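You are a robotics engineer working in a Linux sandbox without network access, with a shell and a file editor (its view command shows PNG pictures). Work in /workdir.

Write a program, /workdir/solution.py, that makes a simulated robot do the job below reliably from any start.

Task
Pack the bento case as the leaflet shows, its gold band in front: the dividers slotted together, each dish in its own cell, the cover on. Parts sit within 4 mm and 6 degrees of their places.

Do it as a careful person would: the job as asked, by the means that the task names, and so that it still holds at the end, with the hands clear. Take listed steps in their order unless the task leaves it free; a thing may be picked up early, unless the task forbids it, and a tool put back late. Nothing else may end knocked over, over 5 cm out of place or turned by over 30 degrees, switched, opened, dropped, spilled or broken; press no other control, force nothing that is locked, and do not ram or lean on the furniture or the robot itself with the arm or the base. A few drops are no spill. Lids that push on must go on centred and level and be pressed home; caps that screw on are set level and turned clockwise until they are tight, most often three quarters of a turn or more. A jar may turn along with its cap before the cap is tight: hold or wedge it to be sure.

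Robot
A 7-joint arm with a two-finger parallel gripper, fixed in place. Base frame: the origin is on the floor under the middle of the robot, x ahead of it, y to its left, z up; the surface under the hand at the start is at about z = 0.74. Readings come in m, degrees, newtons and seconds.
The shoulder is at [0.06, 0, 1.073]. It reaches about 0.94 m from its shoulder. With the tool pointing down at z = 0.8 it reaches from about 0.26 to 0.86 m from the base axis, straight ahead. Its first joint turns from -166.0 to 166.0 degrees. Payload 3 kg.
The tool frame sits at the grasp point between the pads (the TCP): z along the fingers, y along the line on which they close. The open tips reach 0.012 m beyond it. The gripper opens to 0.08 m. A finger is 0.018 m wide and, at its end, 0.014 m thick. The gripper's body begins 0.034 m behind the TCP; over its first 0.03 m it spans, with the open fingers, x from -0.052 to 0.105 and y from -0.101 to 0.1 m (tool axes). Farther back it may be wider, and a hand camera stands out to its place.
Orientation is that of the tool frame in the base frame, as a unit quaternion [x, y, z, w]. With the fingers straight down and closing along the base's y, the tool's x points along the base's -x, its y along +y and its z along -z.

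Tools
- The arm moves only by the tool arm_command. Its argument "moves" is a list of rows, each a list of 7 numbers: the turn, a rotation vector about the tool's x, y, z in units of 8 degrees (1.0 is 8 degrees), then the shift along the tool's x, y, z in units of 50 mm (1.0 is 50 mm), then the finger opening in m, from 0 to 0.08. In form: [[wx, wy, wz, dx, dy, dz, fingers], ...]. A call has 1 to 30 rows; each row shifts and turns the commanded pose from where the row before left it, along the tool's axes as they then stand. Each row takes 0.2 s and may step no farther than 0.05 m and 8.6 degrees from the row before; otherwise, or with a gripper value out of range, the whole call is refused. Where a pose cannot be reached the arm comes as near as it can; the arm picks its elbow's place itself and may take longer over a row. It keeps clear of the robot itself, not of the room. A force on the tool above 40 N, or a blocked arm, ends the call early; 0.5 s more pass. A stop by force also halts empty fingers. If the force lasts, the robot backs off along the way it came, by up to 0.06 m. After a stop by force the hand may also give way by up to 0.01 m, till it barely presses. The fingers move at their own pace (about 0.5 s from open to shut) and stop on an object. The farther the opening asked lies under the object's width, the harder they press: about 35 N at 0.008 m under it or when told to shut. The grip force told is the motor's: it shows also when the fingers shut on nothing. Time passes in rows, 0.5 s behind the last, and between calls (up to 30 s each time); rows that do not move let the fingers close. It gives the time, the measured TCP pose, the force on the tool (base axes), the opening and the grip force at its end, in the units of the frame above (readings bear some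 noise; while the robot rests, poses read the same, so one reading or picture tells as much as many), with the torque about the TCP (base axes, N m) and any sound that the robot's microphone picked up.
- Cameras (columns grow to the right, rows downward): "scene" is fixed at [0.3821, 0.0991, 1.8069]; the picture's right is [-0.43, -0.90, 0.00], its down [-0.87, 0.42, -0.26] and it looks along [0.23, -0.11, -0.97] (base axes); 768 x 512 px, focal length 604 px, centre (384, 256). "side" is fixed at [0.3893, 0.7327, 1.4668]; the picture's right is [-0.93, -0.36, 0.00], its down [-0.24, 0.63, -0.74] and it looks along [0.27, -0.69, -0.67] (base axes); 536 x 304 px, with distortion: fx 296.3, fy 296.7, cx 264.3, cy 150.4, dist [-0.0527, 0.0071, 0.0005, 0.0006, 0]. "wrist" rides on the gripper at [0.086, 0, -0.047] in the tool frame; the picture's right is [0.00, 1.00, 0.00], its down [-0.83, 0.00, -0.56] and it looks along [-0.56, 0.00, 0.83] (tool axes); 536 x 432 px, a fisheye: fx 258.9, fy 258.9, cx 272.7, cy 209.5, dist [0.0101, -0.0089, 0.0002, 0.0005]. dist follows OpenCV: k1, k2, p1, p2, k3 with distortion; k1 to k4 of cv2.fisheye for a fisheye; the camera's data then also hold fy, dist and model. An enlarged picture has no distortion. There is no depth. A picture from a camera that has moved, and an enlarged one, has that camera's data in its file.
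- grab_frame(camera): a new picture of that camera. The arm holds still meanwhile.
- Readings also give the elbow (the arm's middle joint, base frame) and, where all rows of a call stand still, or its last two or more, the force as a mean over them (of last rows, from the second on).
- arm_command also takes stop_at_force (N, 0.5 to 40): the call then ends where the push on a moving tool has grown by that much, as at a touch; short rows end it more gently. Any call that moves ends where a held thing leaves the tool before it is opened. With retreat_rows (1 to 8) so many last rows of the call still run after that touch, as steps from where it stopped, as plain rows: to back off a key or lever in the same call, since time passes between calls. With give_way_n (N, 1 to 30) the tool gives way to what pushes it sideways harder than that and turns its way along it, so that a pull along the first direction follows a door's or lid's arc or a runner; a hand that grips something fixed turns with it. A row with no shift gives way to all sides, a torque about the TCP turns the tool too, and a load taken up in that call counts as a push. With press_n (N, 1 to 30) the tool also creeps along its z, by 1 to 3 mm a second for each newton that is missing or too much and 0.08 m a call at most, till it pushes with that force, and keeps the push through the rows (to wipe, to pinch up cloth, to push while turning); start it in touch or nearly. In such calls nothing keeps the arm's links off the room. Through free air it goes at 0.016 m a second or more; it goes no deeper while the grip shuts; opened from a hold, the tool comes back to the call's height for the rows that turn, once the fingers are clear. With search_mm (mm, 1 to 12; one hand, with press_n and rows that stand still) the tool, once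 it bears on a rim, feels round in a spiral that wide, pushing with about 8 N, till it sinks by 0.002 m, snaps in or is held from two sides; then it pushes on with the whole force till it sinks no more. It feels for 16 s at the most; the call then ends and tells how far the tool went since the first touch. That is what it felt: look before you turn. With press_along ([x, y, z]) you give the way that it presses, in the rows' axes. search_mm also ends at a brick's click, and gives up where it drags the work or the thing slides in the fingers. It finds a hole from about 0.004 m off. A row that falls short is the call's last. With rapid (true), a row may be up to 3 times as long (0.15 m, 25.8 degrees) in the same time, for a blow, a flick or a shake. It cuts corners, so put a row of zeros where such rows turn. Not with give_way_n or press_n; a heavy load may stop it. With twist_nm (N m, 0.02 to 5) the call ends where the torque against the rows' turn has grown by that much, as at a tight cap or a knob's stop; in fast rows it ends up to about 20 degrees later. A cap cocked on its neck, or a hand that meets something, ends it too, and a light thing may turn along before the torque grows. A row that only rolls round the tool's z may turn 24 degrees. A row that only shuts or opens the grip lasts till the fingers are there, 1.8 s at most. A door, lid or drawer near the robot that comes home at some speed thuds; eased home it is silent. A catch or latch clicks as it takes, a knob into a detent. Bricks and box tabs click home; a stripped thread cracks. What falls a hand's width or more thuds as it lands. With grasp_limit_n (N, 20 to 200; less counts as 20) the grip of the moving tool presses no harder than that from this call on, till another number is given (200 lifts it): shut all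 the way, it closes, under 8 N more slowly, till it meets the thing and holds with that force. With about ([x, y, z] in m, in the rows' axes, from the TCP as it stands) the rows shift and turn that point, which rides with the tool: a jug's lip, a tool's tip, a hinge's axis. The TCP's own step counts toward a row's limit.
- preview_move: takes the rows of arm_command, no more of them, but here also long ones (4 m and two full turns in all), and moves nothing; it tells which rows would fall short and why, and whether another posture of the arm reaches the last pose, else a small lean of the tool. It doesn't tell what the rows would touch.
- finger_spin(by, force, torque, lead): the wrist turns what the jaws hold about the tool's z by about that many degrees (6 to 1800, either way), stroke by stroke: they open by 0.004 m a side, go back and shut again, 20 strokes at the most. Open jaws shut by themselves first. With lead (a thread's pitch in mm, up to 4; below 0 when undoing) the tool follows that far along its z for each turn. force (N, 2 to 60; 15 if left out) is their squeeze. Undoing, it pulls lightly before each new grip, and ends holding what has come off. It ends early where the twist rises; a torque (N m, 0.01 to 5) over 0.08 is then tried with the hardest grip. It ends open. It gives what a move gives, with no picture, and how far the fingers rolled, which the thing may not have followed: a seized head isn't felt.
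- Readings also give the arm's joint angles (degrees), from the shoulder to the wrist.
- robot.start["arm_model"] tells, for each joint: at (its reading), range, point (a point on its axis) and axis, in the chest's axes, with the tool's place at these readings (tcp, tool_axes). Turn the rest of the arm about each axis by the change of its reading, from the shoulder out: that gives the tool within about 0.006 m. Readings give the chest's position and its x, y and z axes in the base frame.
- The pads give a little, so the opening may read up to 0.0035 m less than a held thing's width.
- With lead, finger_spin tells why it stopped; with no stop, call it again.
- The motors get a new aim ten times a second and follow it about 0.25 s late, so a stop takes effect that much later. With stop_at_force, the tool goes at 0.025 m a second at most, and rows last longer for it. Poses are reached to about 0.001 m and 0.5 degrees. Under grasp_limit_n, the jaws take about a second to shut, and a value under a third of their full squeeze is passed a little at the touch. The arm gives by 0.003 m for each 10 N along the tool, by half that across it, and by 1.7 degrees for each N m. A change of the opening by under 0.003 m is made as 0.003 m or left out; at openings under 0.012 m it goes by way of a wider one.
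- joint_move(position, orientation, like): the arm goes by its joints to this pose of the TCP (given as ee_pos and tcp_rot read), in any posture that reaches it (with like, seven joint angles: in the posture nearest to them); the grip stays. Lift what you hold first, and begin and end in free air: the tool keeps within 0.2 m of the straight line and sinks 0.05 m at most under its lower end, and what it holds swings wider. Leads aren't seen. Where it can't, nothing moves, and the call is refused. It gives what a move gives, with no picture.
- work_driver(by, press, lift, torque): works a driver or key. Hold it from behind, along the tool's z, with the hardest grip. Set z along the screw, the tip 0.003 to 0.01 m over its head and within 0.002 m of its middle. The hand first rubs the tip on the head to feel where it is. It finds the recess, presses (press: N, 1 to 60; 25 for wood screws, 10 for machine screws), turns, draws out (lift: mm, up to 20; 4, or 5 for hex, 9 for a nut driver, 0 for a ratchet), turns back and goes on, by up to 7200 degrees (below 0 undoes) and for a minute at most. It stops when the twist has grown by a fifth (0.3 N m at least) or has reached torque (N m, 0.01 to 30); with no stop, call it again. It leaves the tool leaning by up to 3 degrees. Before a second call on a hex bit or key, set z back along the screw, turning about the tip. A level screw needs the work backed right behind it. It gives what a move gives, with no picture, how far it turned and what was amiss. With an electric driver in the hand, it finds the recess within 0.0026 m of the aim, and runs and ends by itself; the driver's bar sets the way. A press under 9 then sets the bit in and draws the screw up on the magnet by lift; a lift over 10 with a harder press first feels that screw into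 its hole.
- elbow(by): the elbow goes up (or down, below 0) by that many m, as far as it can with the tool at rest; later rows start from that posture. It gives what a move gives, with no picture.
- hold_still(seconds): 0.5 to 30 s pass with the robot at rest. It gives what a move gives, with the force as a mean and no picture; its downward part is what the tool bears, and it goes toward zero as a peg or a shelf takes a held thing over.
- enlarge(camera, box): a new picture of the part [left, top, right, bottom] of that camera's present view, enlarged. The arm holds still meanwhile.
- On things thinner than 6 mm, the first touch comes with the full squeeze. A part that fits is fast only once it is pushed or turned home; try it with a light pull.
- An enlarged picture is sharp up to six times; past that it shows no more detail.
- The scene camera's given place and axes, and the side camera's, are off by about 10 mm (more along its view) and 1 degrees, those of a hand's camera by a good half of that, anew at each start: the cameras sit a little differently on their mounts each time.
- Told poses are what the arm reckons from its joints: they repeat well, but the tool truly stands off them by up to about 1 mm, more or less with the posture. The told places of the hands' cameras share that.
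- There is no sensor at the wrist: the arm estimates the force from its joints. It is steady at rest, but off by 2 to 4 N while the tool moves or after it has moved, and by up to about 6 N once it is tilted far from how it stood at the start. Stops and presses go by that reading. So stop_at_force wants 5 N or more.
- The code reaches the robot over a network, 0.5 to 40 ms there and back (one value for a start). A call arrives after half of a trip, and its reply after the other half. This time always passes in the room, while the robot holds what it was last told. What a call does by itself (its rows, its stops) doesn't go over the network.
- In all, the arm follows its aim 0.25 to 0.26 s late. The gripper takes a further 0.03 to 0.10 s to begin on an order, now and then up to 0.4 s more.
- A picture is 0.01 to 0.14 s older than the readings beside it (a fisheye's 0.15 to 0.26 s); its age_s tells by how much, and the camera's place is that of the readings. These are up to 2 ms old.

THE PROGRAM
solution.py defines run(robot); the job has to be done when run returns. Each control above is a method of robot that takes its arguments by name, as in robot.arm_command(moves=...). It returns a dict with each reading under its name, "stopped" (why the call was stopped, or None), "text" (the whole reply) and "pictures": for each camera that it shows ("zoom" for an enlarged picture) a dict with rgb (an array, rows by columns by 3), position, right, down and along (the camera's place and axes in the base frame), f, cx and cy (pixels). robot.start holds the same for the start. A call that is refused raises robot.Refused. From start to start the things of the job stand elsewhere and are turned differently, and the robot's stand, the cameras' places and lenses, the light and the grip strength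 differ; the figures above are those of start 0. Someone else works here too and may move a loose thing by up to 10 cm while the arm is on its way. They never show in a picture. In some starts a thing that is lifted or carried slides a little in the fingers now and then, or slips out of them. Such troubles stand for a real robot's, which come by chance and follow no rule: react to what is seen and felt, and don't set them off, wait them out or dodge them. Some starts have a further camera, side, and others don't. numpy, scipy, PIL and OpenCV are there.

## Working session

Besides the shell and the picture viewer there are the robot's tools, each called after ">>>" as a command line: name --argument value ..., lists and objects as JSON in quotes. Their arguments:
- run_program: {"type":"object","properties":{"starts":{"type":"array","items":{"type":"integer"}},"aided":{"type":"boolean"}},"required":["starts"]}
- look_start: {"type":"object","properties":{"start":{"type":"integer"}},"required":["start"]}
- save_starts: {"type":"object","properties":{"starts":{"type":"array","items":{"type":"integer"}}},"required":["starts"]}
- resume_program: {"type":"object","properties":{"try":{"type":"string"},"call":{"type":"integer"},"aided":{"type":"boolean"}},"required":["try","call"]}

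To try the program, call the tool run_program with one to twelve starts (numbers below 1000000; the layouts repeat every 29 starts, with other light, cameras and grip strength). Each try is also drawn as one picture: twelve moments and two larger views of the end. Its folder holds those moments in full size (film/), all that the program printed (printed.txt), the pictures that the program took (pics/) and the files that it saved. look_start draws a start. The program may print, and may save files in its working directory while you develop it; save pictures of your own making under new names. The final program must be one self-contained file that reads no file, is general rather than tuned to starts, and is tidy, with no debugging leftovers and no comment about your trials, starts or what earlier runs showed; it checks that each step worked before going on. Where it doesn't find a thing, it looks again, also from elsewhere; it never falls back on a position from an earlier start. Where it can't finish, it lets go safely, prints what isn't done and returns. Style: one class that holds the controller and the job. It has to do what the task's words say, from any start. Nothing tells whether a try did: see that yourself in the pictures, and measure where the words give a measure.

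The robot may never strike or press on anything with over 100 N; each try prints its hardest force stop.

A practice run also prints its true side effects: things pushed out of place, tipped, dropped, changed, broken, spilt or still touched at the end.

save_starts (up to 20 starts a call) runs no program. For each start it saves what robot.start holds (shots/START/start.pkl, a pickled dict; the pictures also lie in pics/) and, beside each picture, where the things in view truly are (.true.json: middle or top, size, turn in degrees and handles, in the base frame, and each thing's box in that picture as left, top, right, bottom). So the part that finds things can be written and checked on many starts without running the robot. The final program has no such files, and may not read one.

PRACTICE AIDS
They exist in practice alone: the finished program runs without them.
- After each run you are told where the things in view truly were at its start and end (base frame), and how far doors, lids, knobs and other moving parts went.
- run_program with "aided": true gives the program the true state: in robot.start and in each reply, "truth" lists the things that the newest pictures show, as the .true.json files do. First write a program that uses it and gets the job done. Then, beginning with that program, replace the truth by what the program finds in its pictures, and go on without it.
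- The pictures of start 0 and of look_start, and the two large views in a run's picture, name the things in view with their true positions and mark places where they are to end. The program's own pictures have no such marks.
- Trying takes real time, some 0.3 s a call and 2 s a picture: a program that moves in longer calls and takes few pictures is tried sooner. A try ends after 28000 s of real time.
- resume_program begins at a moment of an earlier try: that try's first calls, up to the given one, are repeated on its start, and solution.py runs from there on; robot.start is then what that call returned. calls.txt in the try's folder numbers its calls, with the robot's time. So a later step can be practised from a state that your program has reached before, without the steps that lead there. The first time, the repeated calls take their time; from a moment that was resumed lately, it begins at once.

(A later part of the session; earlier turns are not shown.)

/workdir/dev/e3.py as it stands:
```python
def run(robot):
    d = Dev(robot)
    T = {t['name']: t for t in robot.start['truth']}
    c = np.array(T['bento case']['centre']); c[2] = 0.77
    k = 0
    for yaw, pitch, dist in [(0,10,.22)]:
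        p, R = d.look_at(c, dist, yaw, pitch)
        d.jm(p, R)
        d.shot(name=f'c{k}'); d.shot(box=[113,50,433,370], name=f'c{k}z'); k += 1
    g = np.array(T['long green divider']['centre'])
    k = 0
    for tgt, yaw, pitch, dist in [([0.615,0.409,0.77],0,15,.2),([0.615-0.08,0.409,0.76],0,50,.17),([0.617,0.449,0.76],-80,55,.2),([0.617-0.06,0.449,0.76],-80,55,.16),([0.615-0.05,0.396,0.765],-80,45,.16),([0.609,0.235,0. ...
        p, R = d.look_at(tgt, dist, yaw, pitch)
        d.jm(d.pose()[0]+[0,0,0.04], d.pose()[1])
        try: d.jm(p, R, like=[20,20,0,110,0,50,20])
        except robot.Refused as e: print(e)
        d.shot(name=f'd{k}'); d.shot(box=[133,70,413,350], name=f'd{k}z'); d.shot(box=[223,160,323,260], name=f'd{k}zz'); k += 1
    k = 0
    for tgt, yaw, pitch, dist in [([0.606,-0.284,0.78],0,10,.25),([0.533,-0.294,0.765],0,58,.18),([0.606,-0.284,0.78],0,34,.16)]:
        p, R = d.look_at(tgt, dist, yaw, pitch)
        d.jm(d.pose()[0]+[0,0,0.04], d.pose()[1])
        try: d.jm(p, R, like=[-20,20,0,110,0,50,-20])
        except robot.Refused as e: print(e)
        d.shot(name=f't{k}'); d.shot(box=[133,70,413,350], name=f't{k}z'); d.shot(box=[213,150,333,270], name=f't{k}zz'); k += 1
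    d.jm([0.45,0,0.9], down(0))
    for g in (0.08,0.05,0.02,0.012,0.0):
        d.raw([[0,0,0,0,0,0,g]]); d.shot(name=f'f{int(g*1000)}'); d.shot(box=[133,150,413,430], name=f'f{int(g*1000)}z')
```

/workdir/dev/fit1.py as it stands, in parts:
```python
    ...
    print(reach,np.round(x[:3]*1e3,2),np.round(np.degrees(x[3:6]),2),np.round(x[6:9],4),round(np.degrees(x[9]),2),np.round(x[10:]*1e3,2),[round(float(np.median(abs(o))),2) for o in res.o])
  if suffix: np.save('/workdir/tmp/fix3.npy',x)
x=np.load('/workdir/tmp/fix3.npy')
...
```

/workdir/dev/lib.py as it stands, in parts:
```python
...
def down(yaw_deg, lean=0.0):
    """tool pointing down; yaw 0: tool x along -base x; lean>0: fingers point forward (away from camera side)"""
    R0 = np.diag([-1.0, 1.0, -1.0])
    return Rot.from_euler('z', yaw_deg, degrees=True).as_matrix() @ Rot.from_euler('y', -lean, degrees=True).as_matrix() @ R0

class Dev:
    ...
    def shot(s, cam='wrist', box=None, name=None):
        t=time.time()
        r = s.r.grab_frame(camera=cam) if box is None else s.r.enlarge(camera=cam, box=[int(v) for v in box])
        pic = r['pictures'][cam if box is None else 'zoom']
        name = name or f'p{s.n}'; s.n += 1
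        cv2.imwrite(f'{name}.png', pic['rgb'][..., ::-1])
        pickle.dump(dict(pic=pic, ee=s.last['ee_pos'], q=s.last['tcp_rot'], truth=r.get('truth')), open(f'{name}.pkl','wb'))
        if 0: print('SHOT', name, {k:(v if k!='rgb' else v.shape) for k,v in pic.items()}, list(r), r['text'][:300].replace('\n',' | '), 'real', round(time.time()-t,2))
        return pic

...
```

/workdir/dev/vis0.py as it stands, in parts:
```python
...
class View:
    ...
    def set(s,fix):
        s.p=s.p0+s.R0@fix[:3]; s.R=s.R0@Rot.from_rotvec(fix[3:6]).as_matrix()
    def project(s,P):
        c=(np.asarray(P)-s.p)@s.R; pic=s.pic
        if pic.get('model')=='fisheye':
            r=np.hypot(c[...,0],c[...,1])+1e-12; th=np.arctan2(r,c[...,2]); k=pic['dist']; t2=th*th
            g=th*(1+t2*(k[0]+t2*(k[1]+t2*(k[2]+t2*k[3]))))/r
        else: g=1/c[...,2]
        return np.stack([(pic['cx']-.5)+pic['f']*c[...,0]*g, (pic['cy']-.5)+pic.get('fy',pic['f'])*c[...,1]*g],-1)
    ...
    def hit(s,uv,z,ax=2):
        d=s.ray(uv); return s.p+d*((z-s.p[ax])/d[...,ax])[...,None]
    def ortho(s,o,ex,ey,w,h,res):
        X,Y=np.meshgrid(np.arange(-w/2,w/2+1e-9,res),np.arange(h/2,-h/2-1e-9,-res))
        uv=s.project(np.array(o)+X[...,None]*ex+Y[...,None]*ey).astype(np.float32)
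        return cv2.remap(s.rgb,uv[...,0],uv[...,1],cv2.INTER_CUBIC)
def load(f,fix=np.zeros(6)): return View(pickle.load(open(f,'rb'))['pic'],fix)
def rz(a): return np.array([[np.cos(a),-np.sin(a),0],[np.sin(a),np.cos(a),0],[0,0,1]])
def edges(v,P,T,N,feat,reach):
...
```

View /workdir/tmp/a.png

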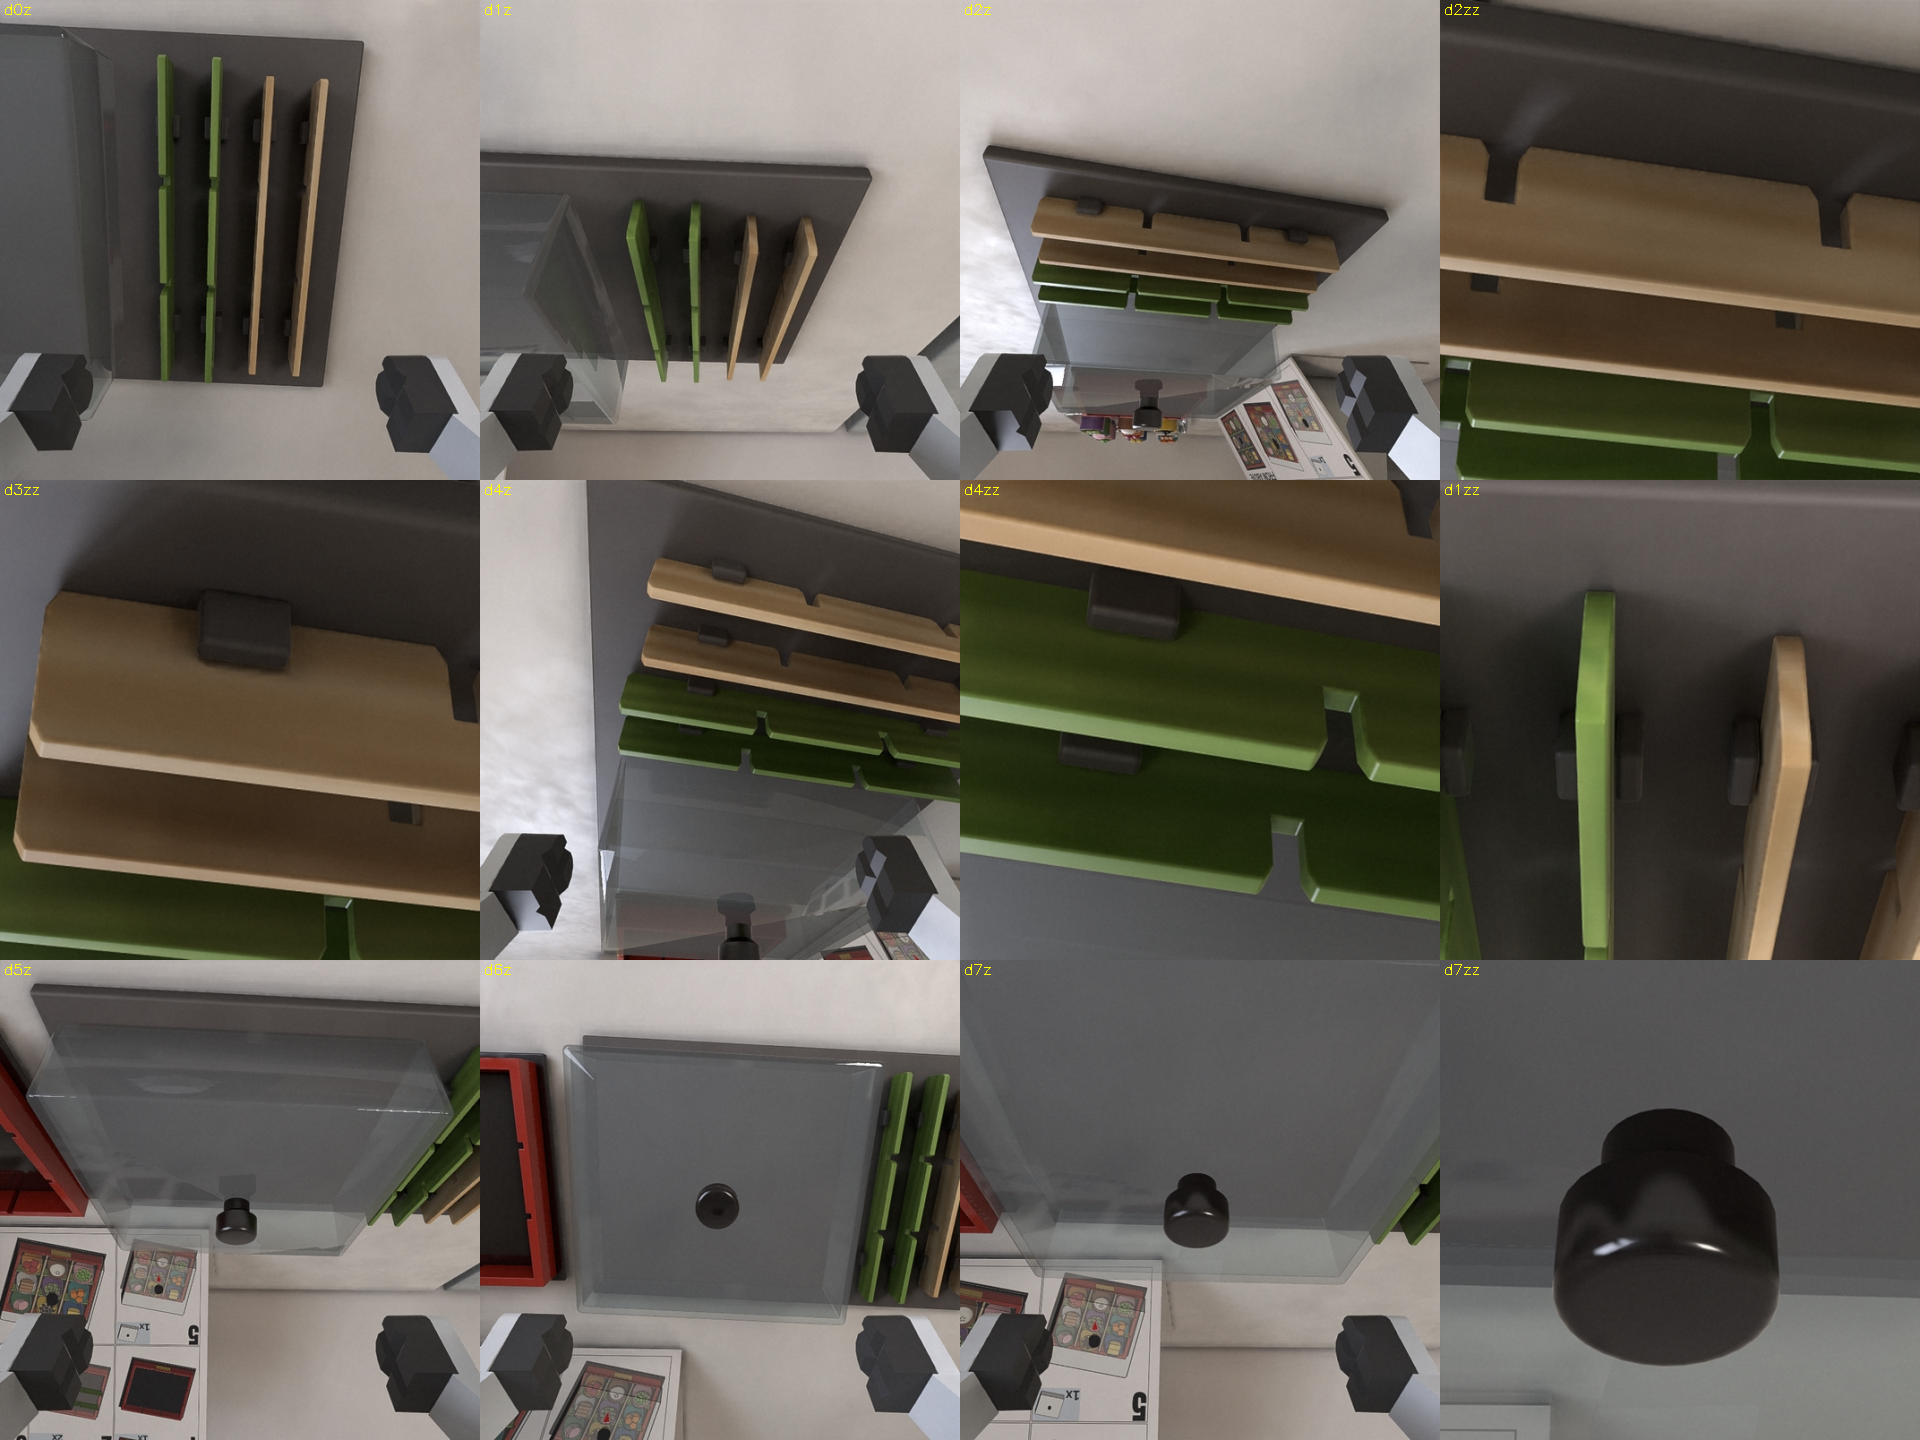

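View /workdir/tmp/b.png

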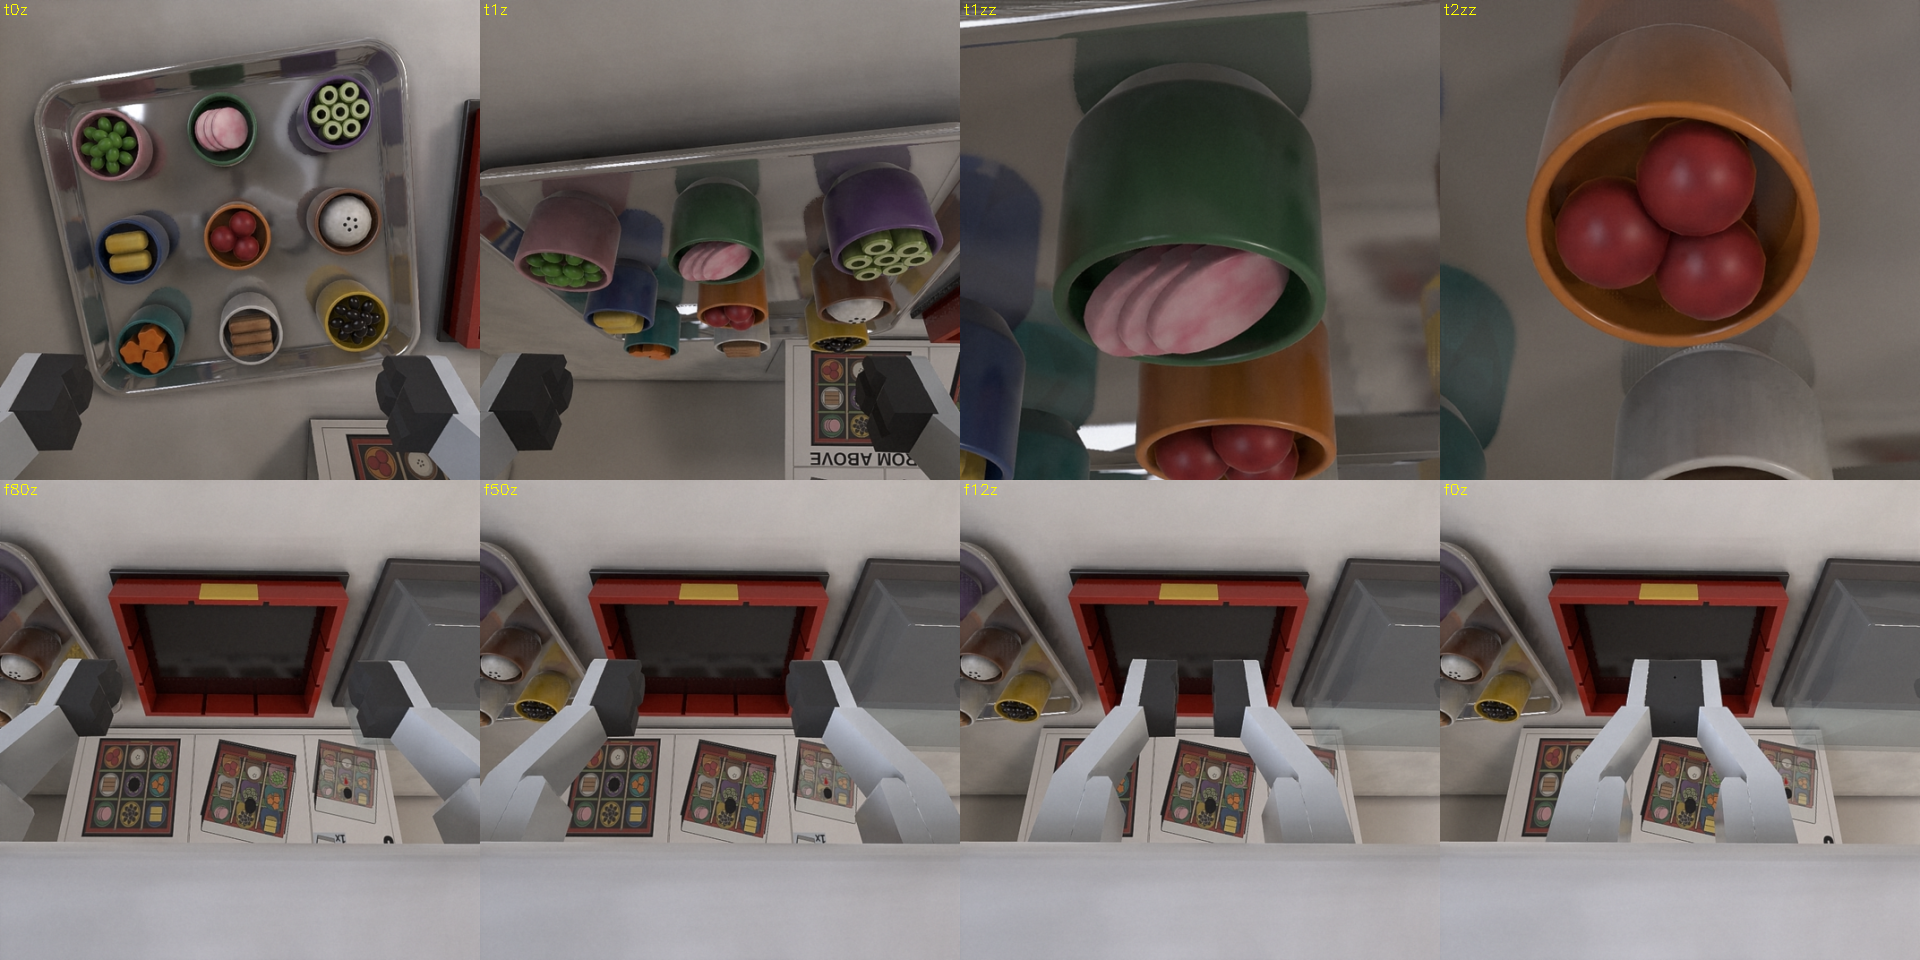

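```bash
cd /workdir/dev; cat > m2.py <<'EOF'
from vis0 import *
x=np.load('/workdir/tmp/fix3.npy'); fix=x[:6]
D='/workdir/runs/007_start3/'
def grid(im,w,h,res,step=0.01):
    im=im[...,::-1].copy()
    for X in np.arange(-1,1,step):
        u=int(round((X+w/2)/res)); v=int(round((h/2-X)/res))
        if 0<=u<im.shape[1]: cv2.line(im,(u,0),(u,8),(0,255,255)); cv2.putText(im,str(int(round(X*1e3))),(u-8,20),0,.35,(0,255,255)); 
        if 0<=v<im.shape[0]: cv2.line(im,(0,v),(8,v),(0,255,255)); cv2.putText(im,str(int(round(X*1e3))),(10,v+4),0,.35,(0,255,255))
        for Y in np.arange(-1,1,step):
            v=int(round((h/2-Y)/res))
            if 0<=u<im.shape[1] and 0<=v<im.shape[0]: im[v,u]=(0,255,255)
    return im
R=rz(np.radians(-2)); Z=np.array([0,0,1.])
a=grid(load(D+'d2z.pkl',fix).ortho(np.array([0.6165,0.4493,0.761])+R[:,1]*0.002,R[:,0],Z,.2,.05,.000125),.2,.05,.000125)
b=grid(load(D+'d3zz.pkl',fix).ortho(np.array([0.6165,0.4493,0.761])+R[:,1]*0.002,R[:,0],Z,.2,.05,.000125),.2,.05,.000125)
c=grid(load(D+'d4zz.pkl',fix).ortho(np.array([0.6147,0.3955,0.761])+R[:,1]*0.002,R[:,0],Z,.2,.05,.000125),.2,.05,.000125)
cv2.imwrite('/workdir/tmp/a.png',np.vstack([a,b,c]))
X=np.array([1.,0,0]);Y=np.array([0,1.,0])
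out=[]
for f,o in (('t1zz',[0.533,-0.294,0.765]),('d7zz',[0.609,0.235,0.82])):
    out.append(grid(load(D+f+'.pkl',fix).ortho(o,Y,Z,.07,.07,.000125),.07,.07,.000125))
out.append(grid(load(D+'t2zz.pkl',fix).ortho([0.606,-0.284,0.78],-Y,X,.07,.07,.000125),.07,.07,.000125))
cv2.imwrite('/workdir/tmp/b.png',np.hstack(out))
# rim circle fit with free z, radius
def circ(views,c,r,z,feat,sg):
    x=np.array([c[0],c[1],z,r]); a=np.linspace(0,2*np.pi,90,endpoint=False)
    N=np.stack([np.cos(a),np.sin(a),0*a],1); T=np.stack([-np.sin(a),np.cos(a),0*a],1)
    for reach in (8,5,3,3,2):
        obs=[edges(v,x[:3]+x[3]*N,T,N*sg,feat(v.img),reach) for v in views]
        def res(y): return np.concatenate([((v.project(y[:3]+y[3]*N)-e)*n).sum(1)[m>2] for v,(e,n,m) in zip(views,obs)])
        x=least_squares(res,x,loss='cauchy',f_scale=.7,x_scale=1e-3).x
    print(np.round(x,4),np.median(abs(res(x))))
vs=[load(D+f+'.pkl',fix) for f in ('t0zz','t2zz','t2z','t0z','t1z')]
circ(vs,[0.606,-0.284],0.0235,0.779,lambda i:i[...,0],1)
circ(vs,[0.606,-0.284],0.021,0.779,lambda i:i[...,0],-1)
# cover top
R=rz(np.radians(-92))
out=[]
for f in ('d5z','d6z'):
    out.append(grid(load(D+f+'.pkl',fix).ortho([0.609,0.235,0.805],R[:,0],R[:,1],.24,.24,.0003),.24,.24,.0003))
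cv2.imwrite('/workdir/tmp/c.png',np.hstack(out))
EOF
python3 m2.py
```

```text
[ 0.6063 -0.2833  0.7814  0.0229] 0.47014605304343104
[ 0.6065 -0.2834  0.7814  0.0206] 0.40713103062611
```

View /workdir/tmp/a.png

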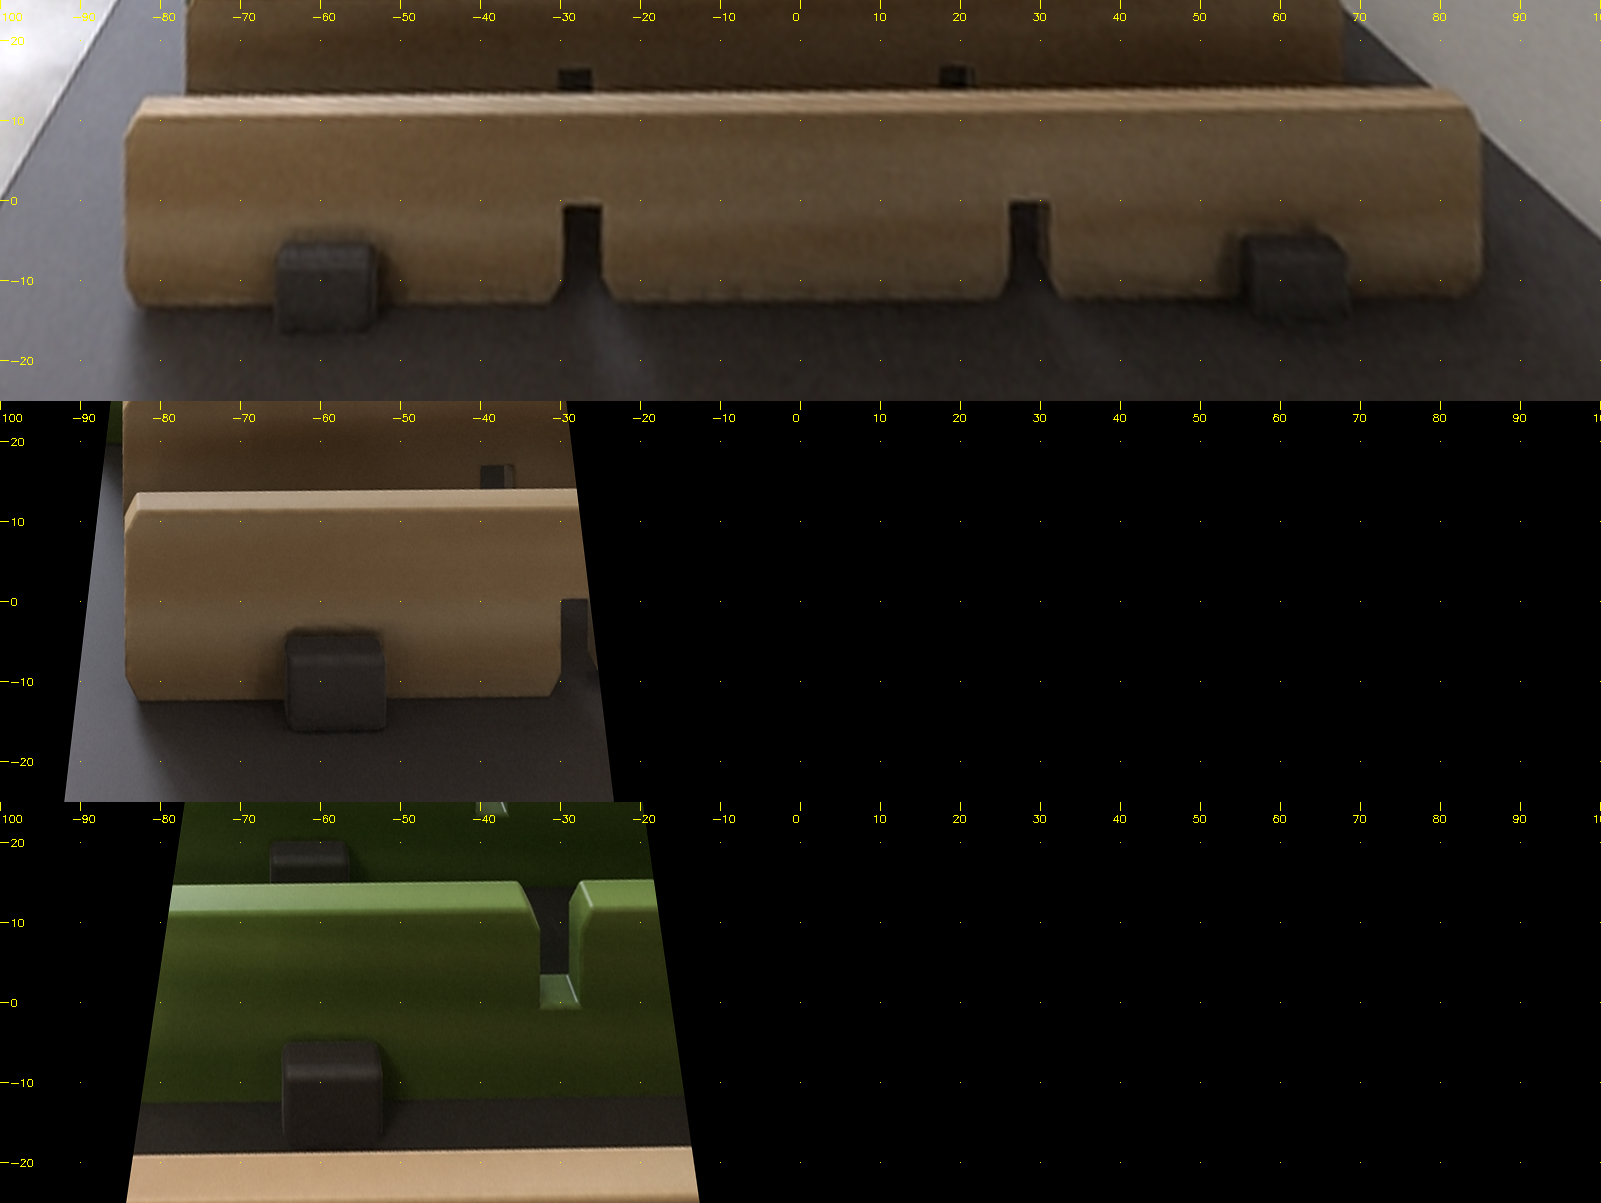

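View /workdir/tmp/b.png

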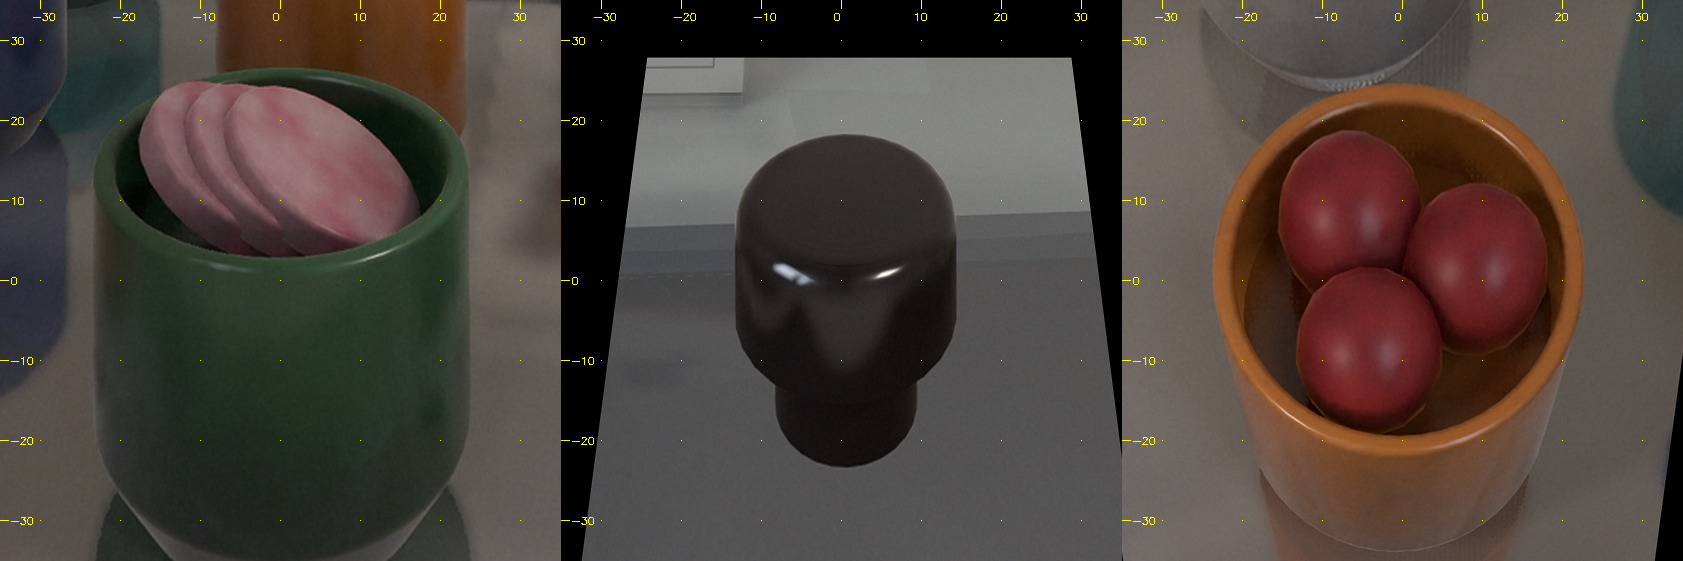

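View /workdir/tmp/c.png

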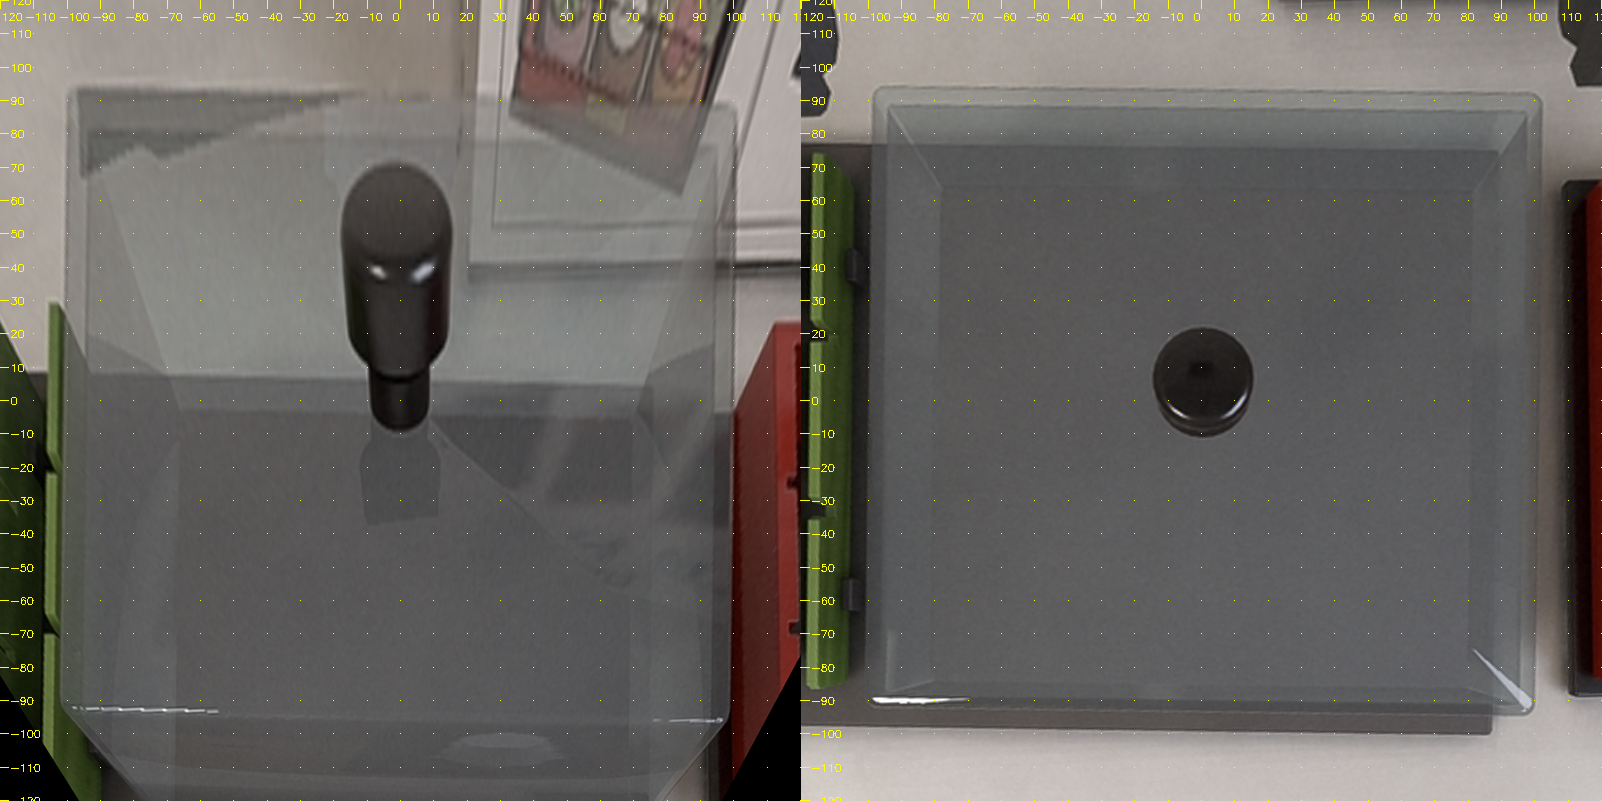

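```bash
cd /workdir/dev; cat > kin.py <<'EOF'
import numpy as np, pickle, json
from scipy.spatial.transform import Rotation as Rot
from lib import down
class Kin:
    def __init__(s, start):
        m=start['arm_model']; s.at=np.radians(m['at']); s.lim=np.radians(m['range'])
        A=np.array(start['chest axes']).T; o=np.array(start['chest position'])
        s.pt=np.array(m['point'])@A.T+o; s.ax=np.array(m['axis'])@A.T; s.ax/=np.linalg.norm(s.ax,axis=1)[:,None]
        s.tcp=A@np.array(m['tcp'])+o; s.R=A@np.array(m['tool_axes']).T
    def fk(s,q):
        R=np.eye(3); t=np.zeros(3); P=[];A=[]
        Rs=Rot.from_rotvec(s.ax*(q-s.at)[:,None]).as_matrix()
        for i in range(7):
            P.append(R@s.pt[i]+t); A.append(R@s.ax[i])
            t=t+R@(s.pt[i]-Rs[i]@s.pt[i]); R=R@Rs[i]
        p=R@s.tcp+t; P=np.array(P);A=np.array(A)
        return p,R@s.R,np.vstack([np.cross(A,p-P).T,A.T])
    def ik(s,p,R,q=None):
        az=np.arctan2(p[1],p[0]-.06)
        rest=np.array([az,.5,0,1.8,0,.9,0]); yaw=np.arctan2(-R[0,1],R[1,1]); rest[6]=az-yaw
        q=rest.copy() if q is None else q.copy()
        for it in range(100):
            p1,R1,J=s.fk(q); e=np.r_[p-p1,Rot.from_matrix(R@R1.T).as_rotvec()]
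            if np.linalg.norm(e)<1e-5: break
            dq=J.T@np.linalg.solve(J@J.T+1e-4*np.eye(6),e); dq*=min(1,.2/np.abs(dq).max())
            q=np.clip(q+dq,s.lim[:,0],s.lim[:,1])
        return q,np.linalg.norm(e)
if __name__=='__main__':
    st=pickle.load(open('/workdir/shots/3/start.pkl','rb')); K=Kin(st)
    print(K.fk(np.radians([48.2, 33.5, -14.7, 94.7, 9.9, 53.1, 30.2]))[0], '[0.6141, 0.3993, 0.9201]')
    print(K.fk(np.radians([108.3, -60.4, -105.4, 122.6, -70.6, 62.6, 42.0]))[0], '[0.6045, -0.0083, 0.8502]')
    for z in (.775,.82,.86,.9,.95):
      for off in (0,25,45):
        row=[]
        for lean in (-20,-10,0,5,10,15,20,25,30):
            lo,hi=.6,1.1
            for _ in range(10):
                m=(lo+hi)/2; q,e=K.ik(np.array([.06+m,0,z]),down(off,lean))
                if e<1e-3 and q[3]>np.radians(35): lo=m
                else: hi=m
            row.append(round(lo,3))
        print(z,off,row)
    for i in range(29):
        t=json.load(open(f'/workdir/shots/{i}/pics/000_scene.true.json'))['things']
        r=lambda x:round(float(np.hypot(x['centre'][0]-.06,x['centre'][1])),3)
        lf=[]
        for c in ('scene','wrist','side'):
            lf+=[x for x in json.load(open(f'/workdir/shots/{i}/pics/000_{c}.true.json'))['things'] if 'leaf' in x['name']]
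        print(i,sorted([r(x) for x in t if 'dish' in x['name']])[-3:],sorted([r(x) for x in t if 'divider' in x['name'] and 'board' not in x['name']]),lf[:1])
EOF
python3 kin.py
```

```text
[0.61441977 0.39831057 0.91984381] [0.6141, 0.3993, 0.9201]
[ 0.60437035 -0.0078725   0.85007841] [0.6045, -0.0083, 0.8502]
0.775 0 [0.725, 0.764, 0.799, 0.816, 0.831, 0.846, 0.858, 0.869, 0.878]
0.775 25 [0.732, 0.767, 0.799, 0.814, 0.829, 0.841, 0.853, 0.863, 0.871]
0.775 45 [0.746, 0.774, 0.8, 0.811, 0.822, 0.832, 0.841, 0.849, 0.856]
0.82 0 [0.728, 0.767, 0.804, 0.821, 0.837, 0.852, 0.865, 0.877, 0.887]
0.82 25 [0.735, 0.77, 0.804, 0.819, 0.834, 0.848, 0.86, 0.871, 0.88]
0.82 45 [0.75, 0.778, 0.804, 0.816, 0.827, 0.838, 0.847, 0.856, 0.863]
0.86 0 [0.729, 0.768, 0.805, 0.823, 0.839, 0.855, 0.869, 0.882, 0.892]
0.86 25 [0.736, 0.771, 0.805, 0.821, 0.836, 0.85, 0.863, 0.875, 0.885]
0.86 45 [0.75, 0.779, 0.805, 0.818, 0.829, 0.84, 0.85, 0.86, 0.868]
0.9 0 [0.727, 0.767, 0.805, 0.823, 0.84, 0.856, 0.871, 0.884, 0.896]
0.9 25 [0.734, 0.77, 0.805, 0.821, 0.836, 0.851, 0.865, 0.877, 0.888]
0.9 45 [0.749, 0.777, 0.805, 0.817, 0.829, 0.841, 0.851, 0.861, 0.87]
0.95 0 [0.722, 0.762, 0.8, 0.819, 0.837, 0.854, 0.87, 0.884, 0.897]
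0.95 25 [0.729, 0.765, 0.8, 0.817, 0.833, 0.849, 0.863, 0.876, 0.889]
0.95 45 [0.745, 0.773, 0.8, 0.813, 0.826, 0.838, 0.85, 0.86, 0.87]
0 [0.706, 0.732, 0.765] [0.736, 0.75, 0.766, 0.781] []
1 [0.794, 0.808, 0.829] [0.759, 0.769, 0.781, 0.793] []
2 [0.732, 0.749, 0.791] [0.72, 0.732, 0.746, 0.76] []
3 [0.664, 0.677, 0.721] [0.666, 0.682, 0.698, 0.715] []
4 [0.791, 0.807, 0.83] [0.742, 0.757, 0.771, 0.787] []
5 [0.715, 0.738, 0.777] [0.61, 0.625, 0.641, 0.656] []
6 [0.765, 0.774, 0.821] [0.626, 0.636, 0.647, 0.659] []
7 [0.735, 0.748, 0.793] [0.619, 0.631, 0.645, 0.659] []
8 [0.726, 0.728, 0.779] [0.698, 0.713, 0.727, 0.743] []
9 [0.727, 0.743, 0.786] [0.614, 0.628, 0.642, 0.658] []
10 [0.676, 0.7, 0.732] [0.652, 0.668, 0.685, 0.702] []
11 [0.775, 0.791, 0.814] [0.783, 0.799, 0.815, 0.833] []
12 [0.748, 0.748, 0.8] [0.703, 0.714, 0.726, 0.74] []
13 [0.793, 0.818, 0.856] [0.723, 0.734, 0.746, 0.759] []
14 [0.717, 0.721, 0.771] [0.595, 0.606, 0.617, 0.63] []
15 [0.725, 0.741, 0.765] [0.7, 0.716, 0.733, 0.75] []
16 [0.662, 0.687, 0.724] [0.665, 0.677, 0.689, 0.703] []
17 [0.777, 0.796, 0.821] [0.763, 0.78, 0.797, 0.813] []
18 [0.724, 0.747, 0.775] [0.735, 0.753, 0.771, 0.789] []
19 [0.752, 0.772, 0.799] [0.677, 0.686, 0.697, 0.707] []
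20 [0.761, 0.779, 0.82] [0.691, 0.704, 0.718, 0.732] []
21 [0.724, 0.736, 0.781] [0.648, 0.662, 0.677, 0.693] []
22 [0.677, 0.704, 0.738] [0.701, 0.716, 0.733, 0.75] []
23 [0.749, 0.774, 0.805] [0.785, 0.802, 0.82, 0.838] []
24 [0.738, 0.764, 0.801] [0.707, 0.72, 0.733, 0.747] []
25 [0.791, 0.82, 0.854] [0.744, 0.757, 0.769, 0.782] []
26 [0.738, 0.764, 0.801] [0.703, 0.716, 0.73, 0.744] []
27 [0.774, 0.8, 0.832] [0.738, 0.748, 0.758, 0.77] []
28 [0.676, 0.696, 0.724] [0.642, 0.656, 0.671, 0.687] []
```

```bash
cd /workdir/dev; cat > m3.py <<'EOF'
from vis0 import *
import json
out=[];lf=[]
for i in range(29):
    st=pickle.load(open(f'/workdir/shots/{i}/start.pkl','rb')); v=View(st['pictures']['scene'])
    t=json.load(open(f'/workdir/shots/{i}/pics/000_scene.true.json'))['things']; T={x['name']:x for x in t}
    c=np.array(T['bento case']['centre']); yaw=-45 if c[1]>.3 else -90; R=rz(np.radians(yaw))
    d=[]
    for x in t:
        if 'dish' in x['name']:
            b=x['box']; d.append(v.hit([(b[0]+b[2])/2,(b[1]+b[3])/2],.764)-x['centre'])
    off=np.median(d,0); v.p0=v.p0-off; v.set(np.zeros(6))
    o=np.r_[c[:2],.74]+R[:,0]*.1+R[:,1]*.1
    im=v.ortho(o,R[:,0],R[:,1],.64,.4,.002).copy()
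    for x in t:
        if 'dish' in x['name'] or 'case' in x['name'] or 'cover' in x['name']:
            q=(np.array(x['centre'])-o)@R; cv2.circle(im,(int(160+q[0]/.002),int(100-q[1]/.002)),50 if 'yell' in x['name'] else 2,(255,0,255),1)
    cv2.putText(im,str(i),(3,15),0,.6,(255,255,0),2)
    out.append(im[...,::-1])
out.append(out[0]*0)
cv2.imwrite('/workdir/tmp/a.png',np.vstack([np.hstack(out[k:k+5]) for k in range(0,30,5)]))
EOF
python3 m3.py
```

```text
(no output)
```

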